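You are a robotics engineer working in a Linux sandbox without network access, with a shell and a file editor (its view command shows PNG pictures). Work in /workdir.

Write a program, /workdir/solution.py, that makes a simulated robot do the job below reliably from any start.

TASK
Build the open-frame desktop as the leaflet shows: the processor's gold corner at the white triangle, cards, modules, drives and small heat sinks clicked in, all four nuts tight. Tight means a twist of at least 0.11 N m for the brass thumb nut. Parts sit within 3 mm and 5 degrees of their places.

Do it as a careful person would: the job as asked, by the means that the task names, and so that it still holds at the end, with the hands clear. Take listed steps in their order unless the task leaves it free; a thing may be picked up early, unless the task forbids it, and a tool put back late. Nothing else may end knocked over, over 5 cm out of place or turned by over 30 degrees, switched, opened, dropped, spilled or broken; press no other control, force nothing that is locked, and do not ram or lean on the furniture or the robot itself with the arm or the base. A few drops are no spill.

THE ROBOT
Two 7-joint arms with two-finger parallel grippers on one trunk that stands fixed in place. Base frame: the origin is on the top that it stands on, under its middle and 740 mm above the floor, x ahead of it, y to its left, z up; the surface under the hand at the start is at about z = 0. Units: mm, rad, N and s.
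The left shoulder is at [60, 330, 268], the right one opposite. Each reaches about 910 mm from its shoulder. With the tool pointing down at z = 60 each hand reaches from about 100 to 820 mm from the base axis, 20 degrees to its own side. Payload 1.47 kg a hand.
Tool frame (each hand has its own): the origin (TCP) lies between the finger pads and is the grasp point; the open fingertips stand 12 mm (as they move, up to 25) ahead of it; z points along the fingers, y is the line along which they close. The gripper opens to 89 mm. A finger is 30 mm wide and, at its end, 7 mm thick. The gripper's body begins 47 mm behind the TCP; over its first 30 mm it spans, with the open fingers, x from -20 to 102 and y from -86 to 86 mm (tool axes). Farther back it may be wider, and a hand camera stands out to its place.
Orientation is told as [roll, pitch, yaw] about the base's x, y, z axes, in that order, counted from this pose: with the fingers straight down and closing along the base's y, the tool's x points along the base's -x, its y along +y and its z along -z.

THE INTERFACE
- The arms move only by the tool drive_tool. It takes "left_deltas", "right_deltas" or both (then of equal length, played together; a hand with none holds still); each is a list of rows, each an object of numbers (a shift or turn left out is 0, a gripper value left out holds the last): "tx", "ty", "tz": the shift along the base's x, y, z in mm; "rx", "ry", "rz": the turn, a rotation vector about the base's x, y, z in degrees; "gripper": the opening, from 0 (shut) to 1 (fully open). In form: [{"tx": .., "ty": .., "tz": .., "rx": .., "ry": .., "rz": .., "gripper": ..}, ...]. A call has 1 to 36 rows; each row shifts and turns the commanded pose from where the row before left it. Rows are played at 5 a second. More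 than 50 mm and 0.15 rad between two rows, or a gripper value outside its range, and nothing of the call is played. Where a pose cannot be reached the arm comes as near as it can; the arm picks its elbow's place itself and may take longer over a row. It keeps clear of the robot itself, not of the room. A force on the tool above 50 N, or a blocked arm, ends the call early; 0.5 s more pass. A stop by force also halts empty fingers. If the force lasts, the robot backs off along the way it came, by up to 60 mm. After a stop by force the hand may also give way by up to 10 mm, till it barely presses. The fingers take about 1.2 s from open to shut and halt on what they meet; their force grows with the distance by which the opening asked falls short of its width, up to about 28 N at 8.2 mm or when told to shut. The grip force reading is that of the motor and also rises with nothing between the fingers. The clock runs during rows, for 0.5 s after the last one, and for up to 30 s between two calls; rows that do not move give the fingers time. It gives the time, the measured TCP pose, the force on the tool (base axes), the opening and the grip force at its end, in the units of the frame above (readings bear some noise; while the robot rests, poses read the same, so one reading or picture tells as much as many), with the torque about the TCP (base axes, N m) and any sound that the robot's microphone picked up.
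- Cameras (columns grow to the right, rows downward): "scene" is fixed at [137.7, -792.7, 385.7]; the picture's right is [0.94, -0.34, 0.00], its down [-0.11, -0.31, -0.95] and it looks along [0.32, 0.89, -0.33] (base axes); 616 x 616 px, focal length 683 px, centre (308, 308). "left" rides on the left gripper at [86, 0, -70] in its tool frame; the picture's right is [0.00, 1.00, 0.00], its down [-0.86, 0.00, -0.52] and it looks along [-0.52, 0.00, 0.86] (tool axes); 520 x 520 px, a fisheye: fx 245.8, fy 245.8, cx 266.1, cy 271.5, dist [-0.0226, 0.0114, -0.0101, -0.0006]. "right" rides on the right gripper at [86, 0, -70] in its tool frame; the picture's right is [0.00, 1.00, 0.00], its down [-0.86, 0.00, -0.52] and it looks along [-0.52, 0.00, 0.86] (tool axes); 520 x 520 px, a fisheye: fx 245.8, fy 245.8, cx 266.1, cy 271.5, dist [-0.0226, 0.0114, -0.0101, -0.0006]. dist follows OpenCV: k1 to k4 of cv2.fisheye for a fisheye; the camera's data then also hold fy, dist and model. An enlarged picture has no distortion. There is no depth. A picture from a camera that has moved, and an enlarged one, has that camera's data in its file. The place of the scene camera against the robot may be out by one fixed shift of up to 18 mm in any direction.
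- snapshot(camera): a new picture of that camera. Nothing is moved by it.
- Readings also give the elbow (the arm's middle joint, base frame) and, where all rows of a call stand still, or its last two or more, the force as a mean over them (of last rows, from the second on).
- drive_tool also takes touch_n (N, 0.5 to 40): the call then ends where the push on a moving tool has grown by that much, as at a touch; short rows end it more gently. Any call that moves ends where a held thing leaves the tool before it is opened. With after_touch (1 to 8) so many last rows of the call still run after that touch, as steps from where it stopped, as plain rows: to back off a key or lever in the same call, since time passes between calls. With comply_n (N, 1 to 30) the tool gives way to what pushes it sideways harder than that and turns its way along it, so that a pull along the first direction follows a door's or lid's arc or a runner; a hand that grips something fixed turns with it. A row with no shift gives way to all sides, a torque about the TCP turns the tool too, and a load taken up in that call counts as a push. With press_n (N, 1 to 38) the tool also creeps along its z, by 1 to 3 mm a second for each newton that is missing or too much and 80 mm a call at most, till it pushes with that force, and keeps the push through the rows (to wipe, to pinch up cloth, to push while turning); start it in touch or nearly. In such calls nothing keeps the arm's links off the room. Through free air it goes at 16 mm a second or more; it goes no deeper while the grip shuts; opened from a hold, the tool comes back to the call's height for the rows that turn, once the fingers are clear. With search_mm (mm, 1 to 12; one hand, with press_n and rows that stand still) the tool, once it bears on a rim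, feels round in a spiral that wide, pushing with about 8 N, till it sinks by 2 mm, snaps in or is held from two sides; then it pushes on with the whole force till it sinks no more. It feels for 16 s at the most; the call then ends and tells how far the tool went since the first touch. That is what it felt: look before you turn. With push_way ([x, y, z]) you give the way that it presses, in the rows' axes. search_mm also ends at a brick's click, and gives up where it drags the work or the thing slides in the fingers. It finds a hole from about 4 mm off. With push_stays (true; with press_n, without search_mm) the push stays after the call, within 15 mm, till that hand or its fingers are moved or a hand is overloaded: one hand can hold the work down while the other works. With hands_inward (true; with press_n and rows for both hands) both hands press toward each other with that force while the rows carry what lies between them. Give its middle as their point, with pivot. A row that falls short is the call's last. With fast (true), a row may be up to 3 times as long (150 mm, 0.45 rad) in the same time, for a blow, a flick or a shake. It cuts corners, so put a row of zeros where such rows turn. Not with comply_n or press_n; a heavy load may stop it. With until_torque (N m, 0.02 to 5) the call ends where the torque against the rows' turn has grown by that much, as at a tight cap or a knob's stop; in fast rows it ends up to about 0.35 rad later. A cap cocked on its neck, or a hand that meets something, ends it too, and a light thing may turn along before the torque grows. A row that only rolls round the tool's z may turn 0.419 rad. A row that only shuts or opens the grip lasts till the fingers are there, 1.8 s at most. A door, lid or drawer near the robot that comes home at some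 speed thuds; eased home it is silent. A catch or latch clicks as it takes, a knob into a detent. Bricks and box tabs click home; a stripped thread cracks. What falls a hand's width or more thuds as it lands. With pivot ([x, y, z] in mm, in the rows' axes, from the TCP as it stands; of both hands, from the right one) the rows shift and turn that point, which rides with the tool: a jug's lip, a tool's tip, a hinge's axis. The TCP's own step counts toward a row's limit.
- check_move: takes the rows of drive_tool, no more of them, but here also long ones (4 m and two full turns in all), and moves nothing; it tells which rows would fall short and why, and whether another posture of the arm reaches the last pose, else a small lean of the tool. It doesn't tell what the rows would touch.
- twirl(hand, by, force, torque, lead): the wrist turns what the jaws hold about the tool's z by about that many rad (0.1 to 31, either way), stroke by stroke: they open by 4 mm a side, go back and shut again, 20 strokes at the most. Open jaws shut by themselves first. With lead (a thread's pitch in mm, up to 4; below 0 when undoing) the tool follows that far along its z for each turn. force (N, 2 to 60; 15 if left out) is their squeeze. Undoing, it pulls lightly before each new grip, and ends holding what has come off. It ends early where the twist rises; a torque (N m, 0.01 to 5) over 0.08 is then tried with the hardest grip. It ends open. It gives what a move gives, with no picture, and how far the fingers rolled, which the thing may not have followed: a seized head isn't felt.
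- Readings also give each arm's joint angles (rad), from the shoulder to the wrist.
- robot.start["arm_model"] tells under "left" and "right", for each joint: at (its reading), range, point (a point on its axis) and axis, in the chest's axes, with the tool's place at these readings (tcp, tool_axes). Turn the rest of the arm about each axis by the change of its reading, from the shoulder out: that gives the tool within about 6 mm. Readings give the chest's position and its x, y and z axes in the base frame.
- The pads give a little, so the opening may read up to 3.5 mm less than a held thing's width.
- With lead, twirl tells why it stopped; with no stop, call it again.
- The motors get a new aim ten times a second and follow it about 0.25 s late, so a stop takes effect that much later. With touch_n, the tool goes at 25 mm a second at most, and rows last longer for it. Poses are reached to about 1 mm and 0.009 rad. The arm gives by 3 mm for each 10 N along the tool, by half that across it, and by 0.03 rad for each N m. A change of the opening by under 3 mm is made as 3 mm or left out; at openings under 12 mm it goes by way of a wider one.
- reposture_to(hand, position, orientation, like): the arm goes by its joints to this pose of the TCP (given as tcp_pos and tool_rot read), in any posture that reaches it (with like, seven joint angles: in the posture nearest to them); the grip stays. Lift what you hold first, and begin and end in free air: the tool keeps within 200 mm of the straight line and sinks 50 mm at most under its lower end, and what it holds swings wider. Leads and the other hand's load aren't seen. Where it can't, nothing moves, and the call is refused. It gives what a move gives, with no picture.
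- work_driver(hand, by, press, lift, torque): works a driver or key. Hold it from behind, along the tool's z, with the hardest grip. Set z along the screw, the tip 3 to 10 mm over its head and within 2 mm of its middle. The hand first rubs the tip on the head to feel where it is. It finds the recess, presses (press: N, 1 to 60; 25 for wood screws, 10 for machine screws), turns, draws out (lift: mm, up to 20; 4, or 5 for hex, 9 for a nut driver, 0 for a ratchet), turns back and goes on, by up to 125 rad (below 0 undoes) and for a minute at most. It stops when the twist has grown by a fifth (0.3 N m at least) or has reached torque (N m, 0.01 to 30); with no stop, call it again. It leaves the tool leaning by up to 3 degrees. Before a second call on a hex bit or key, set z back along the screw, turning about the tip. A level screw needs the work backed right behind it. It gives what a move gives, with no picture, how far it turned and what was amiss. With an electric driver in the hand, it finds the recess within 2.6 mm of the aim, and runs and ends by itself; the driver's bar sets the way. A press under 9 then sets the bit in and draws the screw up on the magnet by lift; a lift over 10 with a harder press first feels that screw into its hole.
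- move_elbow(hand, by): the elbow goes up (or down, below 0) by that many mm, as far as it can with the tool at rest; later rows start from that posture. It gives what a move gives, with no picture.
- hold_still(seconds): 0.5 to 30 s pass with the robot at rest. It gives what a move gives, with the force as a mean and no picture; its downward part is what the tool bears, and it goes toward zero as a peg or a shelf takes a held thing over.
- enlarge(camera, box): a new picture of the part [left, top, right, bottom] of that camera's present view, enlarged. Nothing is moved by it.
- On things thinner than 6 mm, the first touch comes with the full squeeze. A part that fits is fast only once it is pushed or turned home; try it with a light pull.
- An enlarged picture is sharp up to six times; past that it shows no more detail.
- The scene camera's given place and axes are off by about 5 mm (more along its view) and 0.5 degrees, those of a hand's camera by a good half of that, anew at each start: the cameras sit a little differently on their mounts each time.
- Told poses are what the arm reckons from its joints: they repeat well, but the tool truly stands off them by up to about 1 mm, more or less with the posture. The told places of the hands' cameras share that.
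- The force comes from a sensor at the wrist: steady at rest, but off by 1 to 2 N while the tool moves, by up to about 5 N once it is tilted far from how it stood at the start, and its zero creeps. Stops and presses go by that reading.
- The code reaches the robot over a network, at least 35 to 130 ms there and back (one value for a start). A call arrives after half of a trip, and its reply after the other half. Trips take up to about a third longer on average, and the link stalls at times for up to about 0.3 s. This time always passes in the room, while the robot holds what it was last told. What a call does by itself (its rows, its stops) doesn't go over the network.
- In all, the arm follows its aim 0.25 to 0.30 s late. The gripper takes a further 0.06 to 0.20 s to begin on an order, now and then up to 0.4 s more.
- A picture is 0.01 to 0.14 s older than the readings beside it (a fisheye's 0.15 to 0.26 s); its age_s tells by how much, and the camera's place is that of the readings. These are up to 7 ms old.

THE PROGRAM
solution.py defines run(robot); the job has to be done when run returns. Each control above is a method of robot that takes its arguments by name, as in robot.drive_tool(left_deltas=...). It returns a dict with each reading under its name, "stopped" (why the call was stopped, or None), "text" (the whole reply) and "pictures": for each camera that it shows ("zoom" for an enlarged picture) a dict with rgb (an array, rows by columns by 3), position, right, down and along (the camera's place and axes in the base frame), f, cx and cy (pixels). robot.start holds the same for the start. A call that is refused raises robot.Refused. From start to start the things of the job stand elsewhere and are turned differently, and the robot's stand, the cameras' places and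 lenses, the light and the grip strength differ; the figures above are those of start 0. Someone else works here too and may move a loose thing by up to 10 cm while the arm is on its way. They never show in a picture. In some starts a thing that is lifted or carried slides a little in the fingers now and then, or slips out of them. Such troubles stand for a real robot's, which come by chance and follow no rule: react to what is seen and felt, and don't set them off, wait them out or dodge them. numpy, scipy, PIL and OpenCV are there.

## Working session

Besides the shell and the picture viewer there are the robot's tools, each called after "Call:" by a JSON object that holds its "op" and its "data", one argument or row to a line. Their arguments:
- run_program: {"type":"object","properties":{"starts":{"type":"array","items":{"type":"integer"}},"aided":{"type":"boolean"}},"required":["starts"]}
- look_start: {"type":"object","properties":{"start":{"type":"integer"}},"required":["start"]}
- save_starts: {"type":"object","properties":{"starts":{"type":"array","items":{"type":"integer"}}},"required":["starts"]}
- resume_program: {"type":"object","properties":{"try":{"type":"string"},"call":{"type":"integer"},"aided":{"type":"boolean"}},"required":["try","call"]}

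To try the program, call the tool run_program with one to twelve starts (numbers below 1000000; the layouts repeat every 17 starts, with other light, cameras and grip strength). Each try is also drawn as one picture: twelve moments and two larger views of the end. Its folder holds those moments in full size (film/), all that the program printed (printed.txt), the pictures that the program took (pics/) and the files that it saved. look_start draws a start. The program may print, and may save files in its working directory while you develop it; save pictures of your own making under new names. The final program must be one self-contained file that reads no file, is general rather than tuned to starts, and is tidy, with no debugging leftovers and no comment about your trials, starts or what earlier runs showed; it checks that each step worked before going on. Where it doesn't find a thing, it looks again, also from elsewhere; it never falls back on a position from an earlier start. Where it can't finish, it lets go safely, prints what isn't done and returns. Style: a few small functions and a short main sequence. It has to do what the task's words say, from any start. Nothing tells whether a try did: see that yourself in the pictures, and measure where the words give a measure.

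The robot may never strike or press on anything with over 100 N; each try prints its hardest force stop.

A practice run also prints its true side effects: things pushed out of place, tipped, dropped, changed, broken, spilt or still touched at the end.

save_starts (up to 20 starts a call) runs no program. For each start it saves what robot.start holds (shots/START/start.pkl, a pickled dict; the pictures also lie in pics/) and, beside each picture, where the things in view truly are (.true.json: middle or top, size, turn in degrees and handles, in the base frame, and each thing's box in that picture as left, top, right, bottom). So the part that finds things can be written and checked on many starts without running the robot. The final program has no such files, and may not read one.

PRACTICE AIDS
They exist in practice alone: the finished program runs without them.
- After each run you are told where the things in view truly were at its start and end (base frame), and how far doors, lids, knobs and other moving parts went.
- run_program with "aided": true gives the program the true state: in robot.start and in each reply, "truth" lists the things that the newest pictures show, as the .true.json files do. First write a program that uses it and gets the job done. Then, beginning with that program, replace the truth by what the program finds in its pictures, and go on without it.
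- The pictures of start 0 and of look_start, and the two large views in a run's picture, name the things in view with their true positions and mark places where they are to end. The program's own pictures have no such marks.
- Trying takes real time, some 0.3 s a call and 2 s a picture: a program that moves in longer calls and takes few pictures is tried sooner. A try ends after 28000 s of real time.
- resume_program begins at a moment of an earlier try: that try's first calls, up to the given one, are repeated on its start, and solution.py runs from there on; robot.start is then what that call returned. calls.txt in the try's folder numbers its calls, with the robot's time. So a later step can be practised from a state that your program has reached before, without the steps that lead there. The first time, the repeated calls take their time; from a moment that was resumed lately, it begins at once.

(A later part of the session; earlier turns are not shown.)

```bash
cd /workdir && grep -c "something outside" runs/*/dev.txt | grep -v ":0"; echo; for s in 104 105; do echo "## $s"; grep -n -E "outside|HARD|walls|ROLLED|PRESSED" runs/034_start$s/dev.txt | cut -c1-330 | head -12; done
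```

```text
runs/014_start12/dev.txt:3
runs/015_start12/dev.txt:1
runs/018_start39/dev.txt:3
runs/018_start44/dev.txt:7
runs/018_start46/dev.txt:1
runs/019_start40/dev.txt:10
runs/019_start43/dev.txt:3
runs/019_start50/dev.txt:1
runs/026_start68/dev.txt:2
runs/026_start70/dev.txt:1
runs/029_start85/dev.txt:1
runs/034_start104/dev.txt:11
runs/034_start105/dev.txt:17

## 104
50:walls 713.8801719081783 594.0
132:press_home PRESSED False (17.1s)
140:  183 t289 drive l 4x{tx: -11.6, tz: 1.41, ry: -24.0, rz: 0.03} {touch_n: 8} -> [292.9, 284.0, 62.0] F [0.1, 1.1, 0.4] g 3.2 {'stopped': ' the arm was blocked (forearm on something outside); th'} J [1.03, -0.49, -0.96, 2.85, -0.48, 0.87, 0.54] E [39.0, 447.0, 541.0]
141:     HARD ['hardest press of base, trunk or arm so far: 109 N']
152:  194 t301 drive l 4x{tx: -11.6, tz: 1.41, ry: -24.0, rz: 0.03} {touch_n: 8} -> [292.7, 284.2, 61.5] F [1.1, 2.1, -0.1] g 3.2 {'stopped': ' the arm was blocked (forearm on something outside); th'} J [1.02, -0.48, -0.96, 2.85, -0.47, 0.86, 0.52] E [40.0, 445.0, 542.0]
153:     HARD ['hardest press of base, trunk or arm so far: 167 N']
164:  205 t313 drive l 4x{tx: -11.6, tz: 1.41, ry: -24.0, rz: 0.03} {touch_n: 8} -> [292.2, 283.9, 61.0] F [0.1, 0.2, 0.6] g 3.2 {'stopped': ' the arm was blocked (forearm on something outside); th'} J [1.02, -0.49, -0.96, 2.86, -0.48, 0.86, 0.55] E [39.0, 447.0, 541.0]
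176:  217 t325 drive l 4x{tx: -11.6, tz: 1.41, ry: -24.0, rz: 0.03} {touch_n: 8} -> [291.5, 283.2, 61.5] F [-0.5, -0.1, 0.7] g 3.2 {'stopped': ' the arm was blocked (forearm on something outside); th'} J [0.96, -0.47, -0.89, 2.86, -0.44, 0.84, 0.5] E [35.0, 438.0, 545.0]
188:  229 t338 drive l 4x{tx: -11.6, tz: 1.41, ry: -24.0, rz: 0.03} {touch_n: 8} -> [292.6, 284.6, 61.3] F [0.1, -0.2, -0.1] g 3.2 {'stopped': ' the arm was blocked (forearm on something outside); th'} J [1.02, -0.48, -0.95, 2.85, -0.48, 0.86, 0.53] E [40.0, 445.0, 542.0]
199:  240 t350 drive l 4x{tx: -11.6, tz: 1.41, ry: -24.0, rz: 0.03} {touch_n: 8} -> [292.0, 284.4, 61.3] F [-0.3, 1.5, 0.4] g 3.2 {'stopped': ' the arm was blocked (forearm on something outside); th'} J [1.03, -0.49, -0.96, 2.85, -0.48, 0.87, 0.55] E [40.0, 447.0, 541.0]
210:  251 t361 drive l 4x{tx: -11.6, tz: 1.41, ry: -24.0, rz: 0.03} {touch_n: 8} -> [293.3, 283.5, 61.5] F [-0.5, 0.5, 0.6] g 3.2 {'stopped': ' the arm was blocked (forearm on something outside); th'} J [0.99, -0.46, -0.91, 2.86, -0.44, 0.85, 0.51] E [39.0, 437.0, 545.0]
221:  262 t374 drive l 4x{tx: -11.6, tz: 1.41, ry: -24.0, rz: 0.03} {touch_n: 8} -> [293.0, 284.6, 61.0] F [-0.3, -0.4, 0.2] g 3.2 {'stopped': ' the arm was blocked (forearm on something outside); th'} J [0.99, -0.46, -0.91, 2.86, -0.45, 0.85, 0.52] E [39.0, 438.0, 545.0]
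## 105
51:walls 736.5888224145544 546.0
133:press_home PRESSED False (16.5s)
141:  184 t300 drive l 4x{tx: -11.6, ty: -0.18, tz: 1.46, rx: 0.37, ry: -24.0, rz: -0.05} {touch_n: 8} -> [284.9, 228.6, 63.5] F [0.2, -2.6, 1.4] g 3.2 {'stopped': ' the arm was blocked (forearm on something outside); th'} J [0.52, -0.58, -0.14, 3.15, -0.38, 0.42, 0.77] E [-38.0, 396.0, 541.0]
142:     HARD ['hardest press of base, trunk or arm so far: 138 N']
151:  193 t310 drive l 4x{tx: -11.6, ty: -0.18, tz: 1.46, rx: 0.37, ry: -24.0, rz: -0.05} {touch_n: 8} -> [285.8, 227.0, 62.5] F [0.3, -0.3, 0.2] g 3.2 {'stopped': ' the arm was blocked (forearm on something outside); th'} J [0.58, -0.54, -0.19, 3.1, -0.36, 0.47, 0.73] E [-23.0, 396.0, 546.0]
164:  206 t324 drive l 4x{tx: -11.6, ty: -0.18, tz: 1.46, rx: 0.37, ry: -24.0, rz: -0.05} {touch_n: 8} -> [286.0, 227.0, 62.0] F [-0.2, -1.7, 0.1] g 3.2 {'stopped': ' the arm was blocked (forearm on something outside); th'} J [0.59, -0.52, -0.22, 3.09, -0.33, 0.49, 0.7] E [-17.0, 396.0, 548.0]
176:  218 t337 drive l 4x{tx: -11.6, ty: -0.18, tz: 1.46, rx: 0.37, ry: -24.0, rz: -0.05} {touch_n: 8} -> [285.8, 226.9, 62.2] F [0.2, -1.0, 0.3] g 3.2 {'stopped': ' the arm was blocked (forearm on something outside); th'} J [0.59, -0.52, -0.2, 3.09, -0.34, 0.48, 0.72] E [-20.0, 396.0, 547.0]
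187:  229 t349 drive l 4x{tx: -11.6, ty: -0.18, tz: 1.46, rx: 0.37, ry: -24.0, rz: -0.05} {touch_n: 8} -> [284.6, 226.8, 61.7] F [0.2, -0.5, 0.0] g 3.2 {'stopped': ' the arm was blocked (forearm on something outside); th'} J [0.58, -0.54, -0.19, 3.11, -0.36, 0.47, 0.73] E [-23.0, 396.0, 546.0]
200:  242 t363 drive l 4x{tx: -11.6, ty: -0.18, tz: 1.46, rx: 0.37, ry: -24.0, rz: -0.05} {touch_n: 8} -> [285.3, 226.6, 62.3] F [-0.3, -1.0, 0.0] g 3.2 {'stopped': ' the arm was blocked (forearm on something outside); th'} J [0.6, -0.52, -0.21, 3.08, -0.33, 0.5, 0.7] E [-17.0, 396.0, 548.0]
212:  254 t376 drive l 4x{tx: -11.6, ty: -0.18, tz: 1.46, rx: 0.37, ry: -24.0, rz: -0.05} {touch_n: 8} -> [285.4, 226.5, 61.7] F [0.9, -0.2, 1.0] g 3.2 {'stopped': ' the arm was blocked (forearm on something outside); th'} J [0.58, -0.53, -0.2, 3.1, -0.35, 0.48, 0.72] E [-20.0, 396.0, 547.0]
223:  265 t389 drive l 4x{tx: -11.6, ty: -0.18, tz: 1.46, rx: 0.37, ry: -24.0, rz: -0.05} {touch_n: 8} -> [286.5, 226.5, 62.2] F [0.7, -0.7, 0.3] g 3.2 {'stopped': ' the arm was blocked (forearm on something outside); th'} J [0.6, -0.51, -0.23, 3.08, -0.32, 0.5, 0.68] E [-14.0, 396.0, 549.0]
234:  276 t401 drive l 4x{tx: -11.6, ty: -0.18, tz: 1.46, rx: 0.37, ry: -24.0, rz: -0.05} {touch_n: 8} -> [286.1, 226.9, 61.9] F [0.0, -0.3, 0.0] g 3.2 {'stopped': ' the arm was blocked (forearm on something outside); th'} J [0.59, -0.52, -0.21, 3.09, -0.33, 0.49, 0.7] E [-18.0, 395.0, 548.0]
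```

```bash
cd /workdir && for s in 107 109 111 113; do echo "## $s"; cat runs/034_start$s/printed.txt | head -20; done; sed -n '/PRESSED/,$p' runs/034_start109/dev.txt | grep -v hold_ | cut -c1-200 | head -50
```

```text
## 107
rolled (35, [521.0, -41.0, 18.0])
coin cell: the coin cell is not home
coin cell: the fingers missed the coin cell
coin cell: the fingers missed the coin cell
coin cell: the fingers missed the coin cell
coin cell: the fingers missed the coin cell
coin cell: the fingers missed the coin cell
coin cell: the fingers missed the coin cell
coin cell: the fingers missed the coin cell
FAILED coin cell
True (90, [182.0, 335.0, 23.0]) [190.8 344.2  21.9]
## 109
rolled (62, [436.0, -139.0, 18.0])
True (8, [233.0, 258.0, 34.0]) [231.9 258.7  34.8]
## 111
rolled (63, [506.0, -109.0, 18.0])
True (12, [226.0, 252.0, 36.0]) [222.4 252.   34.2]
## 113
rolled (45, [545.0, -110.0, 18.0])
coin cell: the coin cell is not home
coin cell: the fingers missed the coin cell
coin cell: no grip gets the coin cell into its place
FAILED coin cell
True (30, [204.0, 329.0, 39.0]) [ 104.5 -185.1   25.1]
press_home PRESSED False (21.7s)
  180 t279 drive r 1x{gripper: 0.12} {} -> [231.3, 258.4, 105.8] F [-0.2, 0.0, 0.1] g 10.8 
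  181 t282 repos r  {hand: right} -> [232.1, 259.4, 141.9] F [-0.3, -0.2, 0.3] g 10.8 
  182 t283 repos r  {hand: right} -> [232.8, 258.8, 102.6] F [-0.3, 0.0, 0.1] g 10.8 
  fit check_frame #184 q0.54 d [-0.59, -0.17, 0.34] [0.1, -0.2, 0.0] f777 err 
  185 t285 drive r 4x{tx: 5.11, ty: 0.11, tz: -25.3, rx: -0.54, ry: 11.74, rz: -0.05} {} -> [237.5, 259.4, 78.3] F [-0.3, 0.2, 0.1] g 10.8 
  186 t287 drive r 4x{tz: -15.0} {touch_n: 6} -> [237.8, 259.2, 61.9] F [-0.2, 0.1, 0.0] g 10.8 
  187 t288 drive r 1x{gripper: 0.0} {} -> [237.9, 259.0, 61.6] F [-0.4, -0.4, 0.3] g 3.2 
  188 t290 drive r 4x{tx: -11.58, ty: -0.65, tz: 1.42, rx: 1.34, ry: -23.96, rz: 0.02} {touch_n: 8} -> [226.7, 258.3, 64.2] F [-0.6, -0.2, 0.2] g 3.2 
  189 t291 drive r 3x{tz: -5.0} {touch_n: 4} -> [226.2, 258.2, 61.7] F [-0.4, -0.5, 0.9] g 3.2 {'stopped': ' the force on the tool changed by as much as was asked;'}
  190 t292 drive r 1x{tz: -2.0} {} -> [226.2, 258.2, 61.7] F [-0.8, -2.2, 4.1] g 3.2 
  191 t293 drive r 1x{tx: -0.04, ty: -0.17, tz: -2.8} {} -> [226.2, 258.3, 61.7] F [-1.8, -5.6, 9.2] g 3.2 
  192 t294 drive r 1x{tx: -0.14, ty: -0.58, tz: -4.0} {} -> [226.2, 258.3, 61.6] F [-1.7, -6.5, 14.5] g 3.2 
  193 t294 drive r 1x{tx: -0.13, ty: -0.67, tz: -4.0} {} -> [226.1, 258.3, 61.6] F [-2.6, -8.7, 20.6] g 3.6 
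  194 t295 drive r 1x{tx: -0.15, ty: -0.89, tz: -4.0} {} -> [226.2, 258.4, 61.2] F [-3.7, -12.5, 26.5] g 3.6 
  195 t296 drive r 1x{tx: -0.33, ty: -1.0, tz: -1.76} {} -> [226.1, 258.3, 60.5] F [-2.9, -10.6, 27.0] g 3.6 
  196 t297 drive r 1x{tx: -0.18, ty: -1.0, tz: -1.56} {} -> [226.1, 258.1, 60.0] F [-2.1, -8.8, 27.2] g 3.6 
  197 t298 drive r 1x{tx: -0.1, ty: -0.76, tz: -1.48} {} -> [226.2, 258.3, 59.1] F [-2.1, -9.0, 28.0] g 3.6 
  198 t299 drive r 1x{tx: -0.17, ty: -0.92, tz: -1.16} {} -> [226.3, 257.8, 58.3] F [-1.6, -6.8, 27.9] g 3.6 
  199 t300 drive r 4x{tx: 1.34, ty: 5.59, tz: 19.36, rx: 0.87, ry: -0.58, rz: -0.1} {} -> [226.4, 257.4, 58.2] F [-0.6, -1.5, 3.3] g 3.2 
  200 t302 drive r 1x{gripper: 0.12} {} -> [226.4, 257.6, 57.4] F [-0.3, 0.0, 0.6] g 10.8 
  201 t303 drive r 4x{tx: 11.18, ty: 1.25, tz: 3.79, rx: -2.47, ry: 24.51, rz: 0.16} {touch_n: 6} -> [235.6, 259.9, 62.3] F [-0.4, 0.5, 0.2] g 10.8 
  202 t304 drive r 1x{gripper: 0.0} {} -> [237.2, 258.9, 61.7] F [-0.1, 0.6, 0.2] g 3.2 
  203 t306 drive r 4x{tx: -11.58, ty: -0.65, tz: 1.42, rx: 1.34, ry: -23.96, rz: 0.02} {touch_n: 8} -> [226.4, 258.6, 64.2] F [-0.1, -0.8, 2.6] g 3.2 {'heard': 'snap'}
  204 t307 drive r 3x{tz: -5.0} {touch_n: 4} -> [226.4, 258.7, 64.1] F [0.4, 0.6, 1.2] g 3.2 {'stopped': ' the force on the tool changed by as much as was asked;'}
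  205 t308 drive r 1x{tz: -2.0} {} -> [226.4, 258.6, 64.1] F [1.1, -0.5, 3.8] g 3.2 
  206 t309 drive r 1x{tx: 0.07, ty: -0.04, tz: -2.65} {} -> [226.4, 258.7, 64.1] F [0.5, -2.4, 7.1] g 3.2 
  207 t310 drive r 1x{tx: 0.01, ty: -0.3, tz: -3.48} {} -> [226.5, 258.8, 63.3] F [-0.7, -4.6, 12.8] g 3.6 
  208 t310 drive r 1x{tx: -0.18, ty: -0.59, tz: -4.0} {} -> [226.4, 258.9, 63.1] F [-1.5, -7.4, 17.9] g 3.6 
  209 t311 drive r 1x{tx: -0.19, ty: -0.94, tz: -4.0} {} -> [225.3, 259.1, 62.1] F [-1.8, -8.9, 23.1] g 3.6 
  210 t312 drive r 1x{tx: 0.55, ty: -1.0, tz: -3.24} {} -> [224.6, 258.5, 59.4] F [-3.9, -7.6, 23.1] g 3.6 
  211 t313 drive r 3x{tx: -2.06, ty: 2.67, tz: 14.67, rx: 0.25, ry: -0.45, rz: 0.22} {} -> [224.5, 257.9, 59.4] F [1.7, 0.6, 1.2] g 3.2 
  212 t314 drive r 1x{gripper: 0.12} {} -> [223.8, 258.1, 59.4] F [-0.5, 0.1, 0.3] g 10.8 
  213 t316 drive r 4x{tx: 12.88, ty: 0.55, tz: 2.69, rx: -1.51, ry: 24.39} {touch_n: 6} -> [236.4, 258.9, 62.6] F [-0.2, 0.4, 0.1] g 10.8 
  214 t317 drive r 1x{gripper: 0.0} {} -> [236.3, 259.0, 62.6] F [-0.5, 0.3, 0.5] g 3.2 
  215 t318 drive r 1x{gripper: 0.12} {} -> [236.3, 259.0, 62.6] F [-0.4, 0.4, 0.3] g 10.8 
  216 t320 drive r 4x{tx: 11.94, ty: 1.03, tz: 64.16, rx: -0.25, ry: 0.08, rz: 0.16} {} -> [248.3, 259.4, 126.5] F [-0.3, 0.3, 0.1] g 10.8 
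roll_home ROLLED True (46.0s)
RESULT True
  217 t322 repos r  {hand: right} -> [472.1, -22.6, 439.7] F [-0.9, 0.4, 0.9] g 10.8 
  218 t324 repos r  {hand: right} -> [332.3, -329.6, 622.4] F [-0.8, -0.3, 0.5] g 10.8 
  219 t328 repos l  {hand: left} -> [276.2, 306.0, 174.2] F [0.6, -0.1, 0.3] g 88.9 
SAY True (8, [233.0, 258.0, 34.0]) [231.9 258.7  34.8]
```

```bash
cd /workdir && python3 lg.py 033 11 12 13 | sed -E 's/ [hfT]\.[0-9]+:[0-9.]+//g' | cut -c1-260; python3 lg.py 032 13 | sed -E 's/ [hfT]\.[0-9]+:[0-9.]+//g' | cut -c1-260
```

```text
## 033_start104
11 power  @828 S22q.41 R[52.0] z8.6 z5.7 ~ z1.1 z0.6 <snap> z-0.5
12 flash  @870 S22q.52 L[6.2] z6.5 z3.3 <snap> z0.1
13 coin c @910 S22q.38 L[3.2] z9.7 z3.7 <snap> z-0.8
## 033_start105
11 power  @850 S22q.37 R[52.0] z8.7 z6.8 ~ z3.0 % z2.6 % z2.0 <snap> z-0.9
12 flash  @893 S22q.55 R[6.2] z6.9 z2.3 ~ z0.8 <snap> z-0.1
13 coin c @931 S22q.35 L[3.2] z8.9 z3.8 <snap> z0.3
## 033_start106
11 power  @917 S22q.28 R[52.0] z9.3 z6.6 ~ z1.7 z1.1 <snap> z-1.3
12 flash  @958 S22q.37 L[6.2] z6.6 z3.3 ~ z-0.3 <snap> z-1.4
13 coin c @996 S22q.26 L[3.2] z8.7 z4.2 <snap> z0.8 z0.7
## 033_start107
11 power  @822 S22q.72 R[52.0,13.0] z9.4 z6.8 ~ z4.8 z5.0 % z3.2 z2.2 <snap> z-0.5
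12 flash  @886 S22q.47 R[6.2] z7.3 z3.7 <snap> z-0.9
13 coin c @923 S22q.48 R[3.2] z8.9 z7.2 <snap> z0.0
## 033_start108
11 power  @1037 S22q.31 R[52.0] z9.4 z4.5 ~ z2.0 z1.2 <snap> PT
12 flash  @1095 S22q.43 L[6.2] z6.8 z-0.2 <snap> z-1.6
13 coin c @1136 S22q.44 R[3.2] z10.1 z0.1 <snap> z-3.0
## 033_start109
11 power  @1037 S22q.74 L[42.0,52.0] z8.8 z5.6 ~ z1.7 z1.8 <snap> z-1.7
12 flash  @1103 S22q.38 R[6.2] {sticks} S22q.63 L[22.8] z6.4 z-8.0 W1 z7.5 z-1.0 <snap> z-2.1
13 coin c @1176 S22q.32 R[3.2] {fingers missed} S22q.30 L[3.2] z8.7 z-0.6 z-4.3 PF <snap> RT
## 033_start110
11 power  @875 S22q.42 R[52.0] z9.0 z5.3 ~ z2.9 % z2.4 z2.3 % z1.5 <snap> z-0.7
12 flash  @917 S22q.36 L[6.2] z7.0 z4.6 <snap> z0.1
13 coin c @958 S22q.39 L[3.2] z9.3 <snap> z2.0
## 033_start111
11 power  @997 S22q.70 R[42.0,52.0] z9.0 z8.1 ~ z5.1 z5.2 % z3.7 z3.1 % z2.6 <snap> z-0.2
12 flash  @1060 S22q.33 R[6.2] z7.0 z4.7 ~ z0.8 <snap> z-0.3
13 coin c @1098 S22q.29 R[3.2] z9.4 z3.0 <snap> z-0.4
## 033_start112
11 power  @869 S22q.35 R[52.0] z8.6 z5.8 ~ z2.5 z1.9 <snap> z0.5
12 flash  @912 S22q.45 R[6.2] z6.1 z2.4 <snap> z-1.6
13 coin c @949 S22q.31 R[3.2] z8.6 z3.9 <snap> z-0.5
## 033_start113
11 power  @895 S22q.45 R[52.0] z8.8 z5.2 ~ z2.5 % z2.1 % z1.8 <snap> z-1.4
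12 flash  @943 S22q.40 R[6.2] z6.2 z3.8 ~ z0.3 z0.4 <snap> z-0.7
13 coin c @987 S22q.49 R[3.2] z9.7 z1.5 <snap> z-0.7
## 033_start114
11 power  @835 S22q.40 R[52.0] z9.1 z5.8 ~ z2.4 % z2.0 <snap> z-1.2
12 flash  @883 S22q.38 L[6.2] z6.5 z3.4 <snap> z-0.5
13 coin c @920 S22q.33 L[3.2] z8.8 z6.9 ~ z1.4 z0.4 <snap> z-1.0
## 033_start115
11 power  @872 S22q.77 R[52.0,13.0] z9.7 z5.1 ~ z2.6 z2.8 % z2.3 z2.6 <snap> z0.2 z-1.0
12 flash  @935 S22q.39 R[6.2] z7.0 z3.8 <snap> z-0.3
13 coin c @972 S22q.26 R[3.2] z8.6 z5.9 <snap> z-0.4 z-0.5
## 032_start100
## 032_start101
## 032_start102
## 032_start103
## 032_start92
## 032_start93
## 032_start94
13 coin c @264 S22q.43 R[3.2] **carry** <thud> {slipped out} S22q.27 R[3.2] {fingers missed} S22q.24 L[3.2] {fingers missed} S22q.15 S600q.40 S22q.34 R[20.0] {fingers missed} S22q.17 S600q.63 S22q.40 L[20.0,20.0] {is no longer where it was} S22q.22 S600q.24 S2
## 032_start95
13 coin c @240 S22q.25 R[3.2] z9.0 z1.0 <snap> z-0.7
## 032_start96
13 coin c @214 S22q.33 R[3.2] z9.0 z2.3 <snap> z-2.1 z-2.2
## 032_start97
## 032_start98
## 032_start99
```

```bash
cd /workdir && grep -n -i -E "coin" src/f_models.py src/i_find.py; sed -n 1,200p src/i_find.py | head -240
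```

```text
src/f_models.py:12:         "coin": ("black", -142, -88, 8.7, 25.5, 10), "chipset": ("grey", -4, -88, 27.8, 27.8, 2.5),
src/f_models.py:84:#<COIN
src/f_models.py:85:COIN = [rod("grey", 0, 10, 10, -1.6, 1.6, 0)]
# ---------------------------------------------------------------- finding things

WHOLE_TABLE = np.array([330, 110]), 600
SURE = 0.24  # the quality of a fit from which on a thing counts as seen
# Where a thing is looked for, and how good the best fit so far must then be.
SEARCHES = [("there", SURE), ("there", 0.215), ("anywhere", 0.19), ("changed", 0.165)]
FALLEN_SEARCHES = [("there", SURE), ("changed", 0.33), ("changed", 0.26), ("anywhere", 0.2)]


def sweep(bench):
    """Views of the whole table."""
    views = []
    for y, x in itertools.product(np.linspace(bench.left - 110, -330, 5), (130, 320, 510)):
        with contextlib.suppress(Trouble):
            views.append(bench.look(ring((x, y, 0), 175), 400))
    return views


def follow(bench, thing, views):
    """Takes note of where the frame or a rack now stands."""
    def fitted(guess, spread):
        return fit(thing.shape, guess, showing(views, thing.middle), np.array(spread), bench.sights(thing), finest=0.35)

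    spreads = [1.5, 1.5, 0.2, 0.002, 0.002, 0.008], [20, 20, 0.2, 0.002, 0.002, 0.12]
    place, quality = refit(fitted, thing.place, *spreads)
    if quality < SURE:
        shoves = pose(ring(thing.middle, 30, 6)[:, None], np.array([[-0.25], [0], [0.25]]) * Z) @ pose(-thing.middle)
        place = refit(fitted, thing.place, *spreads, shoves.reshape(-1, 4, 4) @ thing.place)[0]
    thing.put(place)


def resweep(bench, part):
    """The first views of the whole table once more, marked with where the part may have come to."""
    views = []
    for old in bench.first_views:
        with contextlib.suppress(Trouble):
            view = bench.look_again(old)
            explained = view.covered([(other.shape, place) for other in bench.parts if other.done for place in (other.place, other.first_place)])
            view.novelty = np.maximum(view.changes_since(old) * (1 - 0.7 * explained), view.covered([(part.shape, part.first_place)]))
            views.append(view)
    if not views:
        raise Trouble("the cameras cannot get over the table")
    return views


def views_round(bench, thing, count):
    """Close views of a thing, each from another side."""
    views = []
    for _ in range(count):
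        views.append(bench.look(thing.outline(14), max(260, 190 + thing.shape.radius), views))
    return views


def find_leaflet(bench, views):
    """Tries the leaflet all along the back of the table. Gives the share of its white rim that then shows against the blue."""
    def rim(outward):
        ends = [(0, side * (212 + outward), height) for side in (1, -1) for height in np.linspace(8, 120, 10)]
        return placed(LEAFLET_SLOPE, np.array(ends + [(0, y, -outward) for y in np.linspace(-200, 200, 16)]))

    def evidence(view, places):
        inner, outer = (view.colours(view.pixels(placed(places, rim(outward)))) for outward in (-3, 5))
        bluer = np.clip((tones(outer) - tones(inner)) @ [-5, 5, 0], 0, 1)
        return view.shows(placed(places, rim(5))) * bluer * (likeness(outer, 0) * likeness(inner, WHITE)) ** 0.1

    spots, finds = np.array(list(itertools.product(range(380, 700, 4), range(-200, 500, 5), [0]))), []
    for yaw in np.arange(-6, 7, 2) * DEG:
        places = pose(spots, yaw * Z)
        shares = np.max([evidence(view, places) for view in views], 0).mean(1)
        finds.append((places[shares.argmax()], shares.max()))
    place, share = best_of(finds)
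    bench.leaflet.put(fit(bench.leaflet.shape, place, views[:2], np.array([3, 3, 0.2, 0.002, 0.002, 0.02]), finest=0.35)[0])
    return share


def search_rack(bench, rack, views, around, radius):
    """Finds the parts that a rack is known by, and tries it both ways round under them."""
    known, middle = bench.sights(rack, *bench.parts) + [bench.walls], rack.stock.middle
    stocks = Hunt(rack.stock, views, around, radius + 60, known).finds([UPRIGHT], floors=(8, 8))[:3]
    guesses = [levelled(place @ pose(middle, turn * Z) @ pose(-middle), 0) for place, _ in stocks for turn in (0, np.pi)]
    spread = np.array([3, 3, 0.05, 3e-4, 3e-4, 0.04])
    return best_of(fit(rack.stocked, guess, showing(views, placed(guess, middle)), spread, known, finest=0.35) for guess in guesses)


def search(bench, thing, views, around, radius, marked=()):
    """The most likely place of a thing near around, and its quality."""
    if isinstance(thing, Rack):
        return search_rack(bench, thing, views, around, radius)
    if not isinstance(thing, Part):
        return best_of(Hunt(thing.shape, views, around, radius).finds([UPRIGHT])[0] for _ in range(2))
    finds = [search_strayed(bench, thing, views, around, radius, marked)] if thing.strayed else []
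    if not thing.strayed or thing.left_at is None and not marked:
        finds += [search_part(bench, thing, views, around, radius) for _ in range(1 + 2 * (radius > 50))]
    return best_of(finds)


def plausibility(bench, part, places, radius):
    """For each place, 1, or less where the part was sought in vain, where its twin is, or among things outside the job."""
    middles = placed(places, part.shape.middle)

    def count_near(points, reach):
        return sum(np.linalg.norm((middles - point)[..., :2], axis=-1) < reach for point in points)

    twins = [other.middle for other in bench.found(part) if other.name == part.name]
    outside = np.where(Boxes.of([(0, 0, 0, 0, 0, 0, 1)]).at(pose(middles * [1, 1, 0])).clearance(bench.unknown) < 0, 0.6, 1)
    return (0.65 if radius > 50 else 0.92) ** count_near(part.tried, 20) * 0.1 ** count_near(twins, 5) * outside


def search_part(bench, part, views, around, radius):
    """Tries the places where a part should be, and then the ways in which it may stand or lie near around."""
    def credit(places):
        return np.clip(1.8 + part.body.at(places).clearance(solid, 0) / 5, 0.2, 1) * plausibility(bench, part, places, radius)

    def tried(place, spread):
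        return fit(part.shape, place, showing(views, placed(place, part.shape.middle)), np.array(spread), hunt.others)

    solid, finds = bench.bodies(part, *bench.parts), []
    hunt = Hunt(part.shape, views, around, radius, bench.sights(part, *bench.racks) + [bench.walls],
                [rack.sight for rack in bench.racks], credit=credit)
    if part.local is not None and radius < 50:
        finds.append(hunt.fitted(part.place, [2, 2, 1, 0.03, 0.03, 0.04]))
    if part.home and np.linalg.norm(part.holder[:2, 3] - around[:2]) < 1.5 * radius:
        finds.append(refit(tried, part.holder, [1.2, 1.2, 0.4, 0.005, 0.005, 0.01], [1.2, 1.2, 0.4, 0.08, 0.08, 0.02]))
        if finds[-1][1] > SURE:
            return finds[-1]
    on_rack = part.home is not None
    finds.append(hunt.finds([UPRIGHT], [0.15 * on_rack], (0, 9 * on_rack), np.pi if on_rack else np.pi / len(part.seats))[0])
    finds += [hunt.finds([rest], [0.3 * on_rack], (0, 9 * on_rack))[0] for rest in part.lying]
    return best_of(finds)


def search_strayed(bench, part, views, around, radius, marked=()):
    """Looks for a part that has fallen, in any position and on top of anything, where the marked views allow it."""
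    def credit(places):
        middles = placed(places, part.shape.middle)
        bare = relief(middles) < 1
        fresh = np.clip(freshness(part.shape, places, marked) / 0.5, 0.15, 1) if marked else np.where(~bare & part.strayed, 0.55, 1)
        propped = np.any([np.linalg.norm(middles - placed(berth, part.shape.middle), axis=-1) < 8 for berth, _ in berths], 0)
        steady = np.where(propped, 1, steadiness(part.shape, places) ** np.where(bare, 0.5, 1))
        return fresh * steady * plausibility(bench, part, places, radius)

    def favoured(place, spread):
        place, quality = hunt.fitted(place, spread)
        return place, 1.15 * quality

    under = bench.sights(part)
    berths = [(raised(bench.frame.place @ part.seat, 2), 2)] + ([(part.holder, 0.4)] if part.home else [])
    if part.left_at is not None:
        berths = [berth for berth in berths + [(part.left_at, 2)] if np.linalg.norm((berth[0] - part.left_at)[:2, 3]) < 40]
    relief = relief_of(under, around, radius + 2 * part.shape.radius)
    hunt = Hunt(part.shape, views, around, radius, [bench.walls], under, relief, credit)
    finds = hunt.finds(part.rests, (0.3, 1.6), (-min(part.shape.radius / 3, 20), 6))
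    if part.local is not None:
        finds.append(hunt.fitted(part.place, [5, 5, 5, 0.1, 0.1, 0.1]))
    for place, height in berths:
        if np.linalg.norm(placed(place, part.shape.middle)[:2] - around[:2]) < 1.5 * radius:
            finds.append(favoured(place, [1, 1, height, 0.02, 0.02, 0.01]))
    best = best_of(finds)[0]
    finds += [hunt.fitted(best @ turn, [2, 2, 2, 0.04, 0.04, 0.04]) for turn in part.lookalikes]
    return best_of(finds + [favoured(settled(part.shape, best_of(finds)[0], relief), [1.5, 1.5, 0.4, 0.015, 0.015, 0.04])])


def locate(bench, thing):
    """Finds a thing from close by: where it was last seen, else anywhere on the table, or where that has changed."""
    best = (thing.place, 0.0), []
    for where, needed in FALLEN_SEARCHES if thing.strayed else SEARCHES:
        with contextlib.suppress(Trouble):
            marked = resweep(bench, thing) if where == "changed" and isinstance(thing, Part) else []
            thing.strayed |= bool(marked)
            if where != "there":
                views = marked or sweep(bench)
                for stand in (bench.frame, *bench.racks) if isinstance(thing, Part) else ():
                    follow(bench, stand, views)
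                thing.put(search(bench, thing, views, *WHOLE_TABLE, marked)[0])
            views = views_round(bench, thing, 2 + thing.strayed)
            best = max(best, (search(bench, thing, views, thing.middle, 22, marked), views), key=lambda found: found[0][1])
        (place, quality), views = best
        if quality > needed:
            thing.put(place)
            thing.first_place = thing.first_place if thing.strayed else place
            return views
        thing.tried += [thing.middle] * (where != "there")
    thing.put(place)
    raise Trouble(f"the {thing.name} was not found")


def calibrate(bench, arm):
    """Finds how the arm's camera sits on its mount, from views of the frame with the hand turned four ways."""
    frame = bench.frame
    middle = placed(frame.place, np.array([-45.0, 0, BOARD]))
    bearing = np.arctan2(*(middle - arm.foot)[1::-1])
    views = []
    for heading in (50, 135, 225, 310):
        with contextlib.suppress(Trouble):
            views.append(bench.look(ring(middle, 135), 280, heading=bearing + heading * DEG, arms=[arm]))
    if len(views) < 2:
        return 0.0
    place, quality = fit(frame.shape, frame.place, views, np.array([5, 5, 0.5, 0.002, 0.002, 0.02]),
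                         mount_spread=np.array([3, 3, 3, 0.005, 0.005, 0.005]))
    if quality > 0.2:
        frame.put(place)
```

```bash
cd /workdir && python3 lg.py 033_start109 13 -v | head -60 | cut -c1-220; grep -h -o -E "the arm was blocked \([^)]*\)" runs/*/dev.txt | sort | uniq -c; grep -h -o -E "'stopped': '[^']*'" runs/03[0-4]*/dev.txt | sed -E 's/[0-9.]+/N/g' | sort | uniq -c | sort -rn | head -30
```

```text
## 033_start109
 13 coin cell
STATE 13 call 1176 real 3852 cpu 496
search coin cell r22 q0.32 at [454.4,-130.0,15.2] up [0.11,-0.08,0.99] err  (3.7s)
choose coin cell right [(3.2,[0.0,12.0,35.0],[0.0,0.0,-1.0],2.4)] (0.4s)
  1184 t2553 drive r 1x{gripper: 0.13} {} -> [419.4,-222.0,179.9] F [-2.2,1.8,1.0] g 10.8 
  fit take #1187 q0.24 d [-0.43,0.67,-0.03] [0.0,0.1,1.1] f1489 err 
  1188 t2557 drive r 2x{tx: 0.74,ty: -1.7,tz: -19.83,rx: 0.05,ry: 0.14,rz: 1.12} {} -> [453.6,-110.4,84.6] F [-1.3,0.1,0.0] g 10.8 
  1189 t2560 drive r 12x{tx: 3.08,ty: -5.1,tz: -44.6} {touch_n: 5} -> [456.8,-115.3,39.8] F [-1.5,0.5,0.2] g 10.8 
  1190 t2561 drive r 1x{gripper: 0.0} {} -> [456.7,-115.3,39.7] F [-1.3,0.2,0.1] g 0.0 
  1191 t2562 drive r 1x{gripper: 0.13} {} -> [456.7,-115.3,39.7] F [-1.3,0.3,0.1] g 10.8 
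  1192 t2564 drive r 4x{tx: -4.08,ty: 7.3,tz: 64.69,rx: 0.05,ry: 0.06,rz: -0.12} {} -> [452.7,-107.6,104.5] F [-1.3,0.3,0.1] g 10.8 
take TROUBLE the fingers missed the coin cell
SAY coin cell: the fingers missed the coin cell
search coin cell r22 q0.30 at [438.5,-137.8,18.3] up [0.0,0.15,0.99] err  (0.3s)
choose coin cell left [(3.2,[0.0,8.0,39.0],[0.0,-0.26,-0.97],2.4)] (0.3s)
  1200 t2574 drive l 1x{gripper: 0.13} {} -> [332.1,329.8,622.0] F [0.2,0.2,-1.0] g 10.8 
  fit take #1204 q0.77 d [-0.33,-0.11,0.0] [0.0,0.0,0.3] f1480 err 
  1205 t2582 drive l 2x{tx: -2.52,ty: -0.21,tz: -19.88,rx: -0.04,rz: 0.32} {} -> [446.1,-137.0,93.3] F [-0.1,0.2,-0.2] g 10.8 
  1206 t2585 drive l 12x{tx: -4.89,ty: -0.51,tz: -44.73} {touch_n: 5} -> [441.0,-137.2,48.6] F [-0.2,0.1,0.0] g 10.8 
  1207 t2586 drive l 1x{gripper: 0.0} {} -> [440.9,-137.3,48.7] F [-0.3,-0.6,0.1] g 3.2 
  1208 t2588 drive l 5x{tx: -0.51,ty: 0.22,tz: 22.54,rx: 0.02,ry: 0.26,rz: -0.21} {touch_n: np.float64(4.739548185827681)} -> [441.3,-136.7,71.4] F [-0.3,0.2,-0.3] g 3.2 
  1209 t2589 drive l 3x{tz: 38.0} {} -> [441.4,-137.4,109.0] F [-0.1,0.4,-0.3] g 3.2 
choose coin cell left [(4.2,[0.0,8.0,39.0],[0.0,-0.26,-0.97],0.0)] (0.1s)
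  fit check_frame #1214 q0.49 d [0.66,-0.07,0.0] [0.0,0.0,0.0] f901 err 
  1215 t2598 drive l 7x{tx: 0.66,ty: -0.06,tz: -32.03} {touch_n: 4} -> [237.9,258.7,78.1] F [-0.2,0.3,0.1] g 3.2 
  fit check_frame #1217 q0.47 d [-0.26,-0.21,-0.22] [0.0,0.0,0.0] f722 err 
  1218 t2601 drive l 3x{tx: -0.26,ty: -0.23,tz: -5.15,rx: 0.03} {touch_n: 4} -> [237.2,258.3,72.8] F [-0.2,0.4,-0.1] g 3.2 
     BEAR [[-0.4,0.3,-0.1],[-1.8,0.5,0.5]]
HEIGHT feel [-0.2,-0.6,8.7]
  1220 t2604 drive l 7x{tz: -16.74} {touch_n: 4} -> [238.1,258.1,63.6] F [-0.4,0.1,0.6] g 3.2 {'stopped': ' touch'}
HEIGHT feel [0.0,0.2,-0.6]
HEIGHT feel [0.0,0.2,-0.6]
  1221 t2605 drive l 1x{tz: -2.0} {} -> [238.2,258.1,63.6] F [-2.5,0.7,7.1] g 3.2 
  1222 t2606 drive l 1x{tx: -0.28,ty: 0.06,tz: -3.62} {} -> [239.8,257.8,63.0] F [-0.5,2.2,13.2] g 3.2 
  1223 t2606 drive l 1x{tx: -1.0,ty: 0.42,tz: -4.0} {} -> [241.0,257.7,62.0] F [-1.7,1.8,22.1] g 3.2 
  1224 t2607 drive l 1x{tx: -1.0,ty: 0.45,tz: -1.8} {} -> [240.8,258.0,61.4] F [-0.4,1.8,23.8] g 3.2 
  1225 t2608 drive l 1x{tx: -1.0,ty: 0.24,tz: -1.12} {} -> [240.8,258.0,60.9] F [-0.8,1.9,24.7] g 3.2 
  1226 t2609 drive l 1x{tx: -1.0,ty: 0.25,tz: -0.76} {} -> [240.9,258.5,60.9] F [1.3,2.4,24.2] g 3.2 
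  1227 t2610 drive l 1x{tx: -1.0,ty: -0.05,tz: -0.96} {} -> [240.7,258.1,60.0] F [2.2,2.1,25.5] g 3.2 
  1228 t2611 drive l 3x{tx: 7.88,ty: -1.37,tz: 10.66,rx: -0.28,ry: -0.76,rz: 0.14} {} -> [240.5,258.0,60.0] F [-0.4,0.5,0.5] g 3.2 
HEIGHT set_ [0.5,3.1,-4.3]
  1229 t2612 drive l 1x{gripper: 0.13} {} -> [240.5,257.9,60.0] F [-0.4,0.1,0.2] g 10.8 
  1230 t2614 drive l 4x{tx: 15.47,ty: 0.79,tz: 63.07,rx: 0.11,rz: -0.14} {} -> [255.2,259.1,123.6] F [-0.1,0.2,-0.1] g 10.8 
  1231 t2615 drive r 1x{gripper: 0.0} {} -> [331.9,-330.4,622.1] F [-1.8,0.5,0.4] g 0.0 
  fit check_frame #1236 q0.27 d [0.21,-1.33,0.42] [0.0,-0.1,-0.5] f758 err 
  1237 t2627 drive r 4x{tx: 1.21,ty: -0.55,tz: -27.87,rx: -0.03,ry: -0.13,rz: -0.46} {touch_n: 4} -> [231.3,257.6,77.6] F [-1.2,0.9,0.4] g 0.0 
  1238 t2629 drive r 11x{tz: -26.0} {touch_n: 4} -> [231.6,258.3,67.3] F [-1.0,0.9,1.4] g 0.0 {'stopped': ' touch'}
  1239 t2630 drive r 1x{tz: -2.0} {} -> [231.5,258.2,67.3] F [-1.2,0.8,3.1] g 0.0 
  1240 t2630 drive r 1x{tx: 0.05,ty: 0.06,tz: -2.42} {} -> [231.6,258.7,67.2] F [-0.7,0.9,5.9] g 0.0 
  1241 t2631 drive r 1x{tx: 0.03,ty: -0.28,tz: -3.12} {} -> [231.7,259.0,67.5] F [-1.6,-1.5,10.6] g 0.0 
  1242 t2632 drive r 1x{tx: -0.13,ty: -0.73,tz: -4.0} {} -> [231.7,259.0,67.4] F [-2.9,-4.7,16.9] g 0.0 
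  1243 t2633 drive r 1x{tx: -0.26,ty: -1.0,tz: -4.0} {} -> [231.6,259.2,67.2] F [-3.1,-5.8,21.8] g 0.0 
  1244 t2634 drive r 1x{tx: -0.21,ty: -1.0,tz: -4.0} {} -> [231.7,259.1,67.2] F [-4.4,-8.5,28.1] g 0.0 
  1245 t2635 drive r 1x{tx: -0.41,ty: -1.0,tz: -4.0} {} -> [231.6,259.1,67.1] F [-4.5,-9.6,33.2] g 0.0 
  1246 t2635 drive r 1x{tx: -0.35,ty: -1.0,tz: -4.0} {} -> [231.6,259.0,67.1] F [-4.2,-10.3,38.2] g 0.0 
  1247 t2636 drive r 1x{tx: -0.32,ty: -1.0,tz: -2.08} {} -> [231.6,259.0,67.1] F [-5.2,-12.5,41.8] g 0.0 
  1248 t2637 drive r 1x{tx: -0.42,ty: -1.0,tz: -0.64} {} -> [231.6,258.9,67.1] F [-3.9,-9.3,40.3] g 0.0 
  1249 t2638 drive r 1x{tx: -0.29,ty: -1.0,tz: -1.24} {} -> [231.5,258.8,67.1] F [-3.6,-8.5,42.2] g 0.0 
  1250 t2640 drive r 6x{tx: 2.21,ty: 8.45,tz: 31.31,rx: 1.34,ry: -0.39} {} -> [231.2,258.0,67.4] F [-1.2,1.0,1.4] g 0.0 
     60 the arm was blocked (forearm on something outside)
      1 the arm was blocked (hand on something outside)
      2 the arm was blocked (upper arm on something outside)
    665 'stopped': ' the force on the tool changed by as much as was asked;'
    111 'stopped': ' it sank and bears again, or is held from two sides; th'
     96 'stopped': 'the twist at the wrist rose to the torque asked for'
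     28 'stopped': ' the arm was blocked (forearm on something outside); th'
     17 'stopped': ' the held thing left the tool; the commanded pose is no'
      3 'stopped': ' the arm was blocked; the commanded pose is now the mea'
```

```bash
cd /workdir && sed -n '/PRESSED/,$p' runs/034_start107/dev.txt | grep -v hold_ | cut -c1-170 | head -40; python3 - <<'E'
import json,glob
for f in sorted(glob.glob('/workdir/runs/033_start109/*.txt')): print(f)
E
tail -45 runs/033_start109/printed.txt
```

```text
press_home PRESSED False (24.5s)
  182 t294 drive r 1x{gripper: 0.12} {} -> [199.7, 366.3, 105.0] F [0.3, 0.1, 0.0] g 10.8 
  183 t296 repos r  {hand: right} -> [247.2, 315.1, 115.0] F [0.3, 0.2, 0.1] g 10.8 
  184 t298 repos r  {hand: right} -> [200.5, 366.8, 101.6] F [0.2, 0.0, 0.0] g 10.8 
  fit check_frame #186 q0.52 d [-0.51, 0.26, 0.07] [0.0, 0.0, -0.1] f761 err 
  187 t301 drive r 4x{tx: 5.5, ty: 0.66, tz: -25.48, rx: -0.56, ry: 12.01, rz: -0.11} {} -> [204.3, 365.8, 80.4] F [0.0, -0.5, -0.1] g 10.8 
  188 t303 drive r 4x{tz: -15.0} {touch_n: 6} -> [204.2, 366.0, 65.8] F [0.3, -0.4, 0.4] g 10.8 
  189 t304 drive r 1x{gripper: 0.0} {} -> [203.9, 366.5, 65.1] F [0.0, 2.2, -0.1] g 2.8 
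  190 t305 drive r 4x{tx: -11.58, ty: -0.53, tz: 1.43, rx: 1.1, ry: -23.97, rz: 0.05} {touch_n: 8} -> [197.5, 365.2, 66.7] F [0.2, 0.6, 1.4] g 0.0 {'stopped': ' the held 
  191 t307 drive r 3x{tz: -5.0} {touch_n: 4} -> [198.1, 365.8, 66.6] F [0.1, 0.5, 1.2] g 0.0 {'stopped': ' the force on the tool changed by as much as was asked;'}
  192 t308 drive r 1x{tz: -2.0} {} -> [197.7, 365.9, 66.5] F [-0.1, 0.2, 2.9] g 0.0 
  193 t309 drive r 1x{tx: 0.26, ty: -0.1, tz: -2.42} {} -> [198.0, 366.2, 66.4] F [0.1, 0.3, 4.8] g 0.0 
  194 t309 drive r 1x{tx: 0.07, ty: -0.3, tz: -2.9} {} -> [198.0, 367.0, 66.3] F [-0.2, -0.5, 8.5] g 0.0 
  195 t310 drive r 1x{tx: 0.04, ty: -0.94, tz: -3.83} {} -> [198.1, 366.9, 66.2] F [-1.1, -0.1, 11.3] g 0.0 
  196 t311 drive r 1x{tx: -0.12, ty: -0.83, tz: -4.0} {} -> [198.0, 366.8, 66.1] F [-1.1, -1.3, 16.2] g 0.0 
  197 t312 drive r 1x{tx: -0.05, ty: -0.88, tz: -4.0} {} -> [198.0, 366.7, 66.1] F [-1.0, -1.9, 20.7] g 0.0 
  198 t314 drive r 1x{tx: -0.04, ty: -0.87, tz: -4.0} {} -> [197.8, 366.9, 66.1] F [-0.5, -2.9, 27.5] g 0.0 
  199 t315 drive r 1x{tx: 0.15, ty: -1.0, tz: -1.48} {} -> [197.9, 366.8, 66.1] F [-1.1, -0.5, 29.7] g 0.0 
  200 t316 drive r 1x{tx: 0.02, ty: -0.8, tz: -0.6} {} -> [195.3, 365.2, 66.3] F [-0.5, 2.1, 32.2] g 0.0 
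  201 t317 drive r 5x{tx: -3.13, ty: 5.12, tz: 24.93, rx: 1.66, ry: -0.09, rz: 0.1} {} -> [195.3, 365.1, 66.3] F [-0.4, 1.7, 32.3] g 0.0 
  202 t319 drive r 1x{gripper: 0.12} {} -> [195.1, 364.9, 65.5] F [0.3, 0.7, 0.2] g 10.8 
  203 t320 drive r 3x{tx: 10.57, ty: 2.03, tz: -5.24, rx: -2.4, ry: 17.22, rz: 0.02} {touch_n: 6} -> [197.9, 365.3, 55.2] F [0.7, 2.3, -0.1] g 11.2 {'stopped': ' the forc
  204 t322 drive r 1x{gripper: 0.0} {} -> [196.3, 366.0, 56.5] F [-0.3, 3.3, 0.9] g 3.2 
  205 t323 drive r 2x{tx: -3.62, ty: 1.4, tz: 7.29, rx: 0.22, ry: -9.27, rz: -0.28} {touch_n: 8} -> [195.2, 365.8, 57.2] F [-0.2, 4.8, -1.6] g 3.2 
  206 t324 drive r 3x{tz: -5.0} {touch_n: 4} -> [195.6, 366.0, 56.7] F [0.1, 1.2, 0.2] g 3.2 {'stopped': ' the force on the tool changed by as much as was asked;'}
  207 t325 drive r 1x{tz: -2.0} {} -> [195.7, 365.9, 56.7] F [-0.4, 2.9, 2.6] g 3.2 
  208 t326 drive r 1x{tx: -0.12, ty: 0.24, tz: -2.6} {} -> [195.7, 365.9, 56.7] F [-0.6, 2.2, 3.8] g 3.2 
  209 t327 drive r 1x{tx: -0.14, ty: 0.17, tz: -2.9} {} -> [195.7, 365.9, 56.7] F [-0.6, 2.5, 3.9] g 3.2 
  210 t328 drive r 1x{tx: -0.14, ty: 0.2, tz: -2.92} {} -> [195.7, 365.9, 56.7] F [-0.5, 2.4, 3.9] g 3.2 
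  211 t329 drive r 1x{tx: -0.13, ty: 0.19, tz: -2.92} {} -> [195.7, 365.9, 56.7] F [-0.5, 2.4, 4.0] g 3.2 
  212 t330 drive r 1x{tx: -0.13, ty: 0.19, tz: -2.95} {} -> [195.7, 365.9, 56.7] F [-0.6, 2.5, 3.7] g 3.2 
  213 t330 drive r 1x{tx: -0.14, ty: 0.2, tz: -2.88} {} -> [195.7, 365.9, 56.7] F [-0.4, 2.5, 3.8] g 3.2 
  214 t331 drive r 1x{tx: -0.12, ty: 0.2, tz: -2.9} {} -> [195.7, 365.9, 56.7] F [-0.6, 2.5, 3.9] g 3.2 
  215 t332 drive r 1x{tx: -0.14, ty: 0.2, tz: -2.93} {} -> [195.7, 365.9, 56.7] F [-0.5, 2.5, 3.8] g 3.2 
  216 t333 drive r 1x{tx: -0.13, ty: 0.2, tz: -2.9} {} -> [195.7, 365.9, 56.7] F [-0.6, 2.5, 3.8] g 3.2 
  217 t334 drive r 1x{tx: -0.14, ty: 0.2, tz: -2.9} {} -> [195.7, 365.9, 56.7] F [-0.5, 2.5, 3.7] g 3.2 
  218 t335 drive r 1x{tx: -0.13, ty: 0.2, tz: -2.88} {} -> [195.7, 365.9, 56.7] F [-0.6, 2.4, 3.8] g 3.2 
  219 t336 drive r 1x{tx: -0.14, ty: 0.19, tz: -2.9} {} -> [195.7, 365.9, 56.7] F [-0.4, 2.3, 3.8] g 3.2 
  220 t336 drive r 1x{tx: -0.12, ty: 0.18, tz: -2.9} {} -> [195.7, 365.9, 56.7] F [-0.5, 2.4, 3.7] g 3.2 
  221 t337 drive r 1x{tx: -0.13, ty: 0.19, tz: -2.88} {} -> [195.7, 365.9, 56.7] F [-0.5, 2.5, 3.9] g 3.2 
/workdir/runs/033_start109/calls.txt
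/workdir/runs/033_start109/dev.txt
/workdir/runs/033_start109/printed.txt
chipset heat sink: the chipset heat sink slipped out of the fingers
chipset heat sink: the chipset heat sink has moved in the fingers
chipset heat sink: the chipset heat sink is not home
chipset heat sink: the chipset heat sink slipped out of the fingers
memory stick: the memory stick slipped out of the fingers
flash module: the flash module sticks
coin cell: the fingers missed the coin cell
graphics card: the graphics card slipped out of the fingers
The desktop is built.
```

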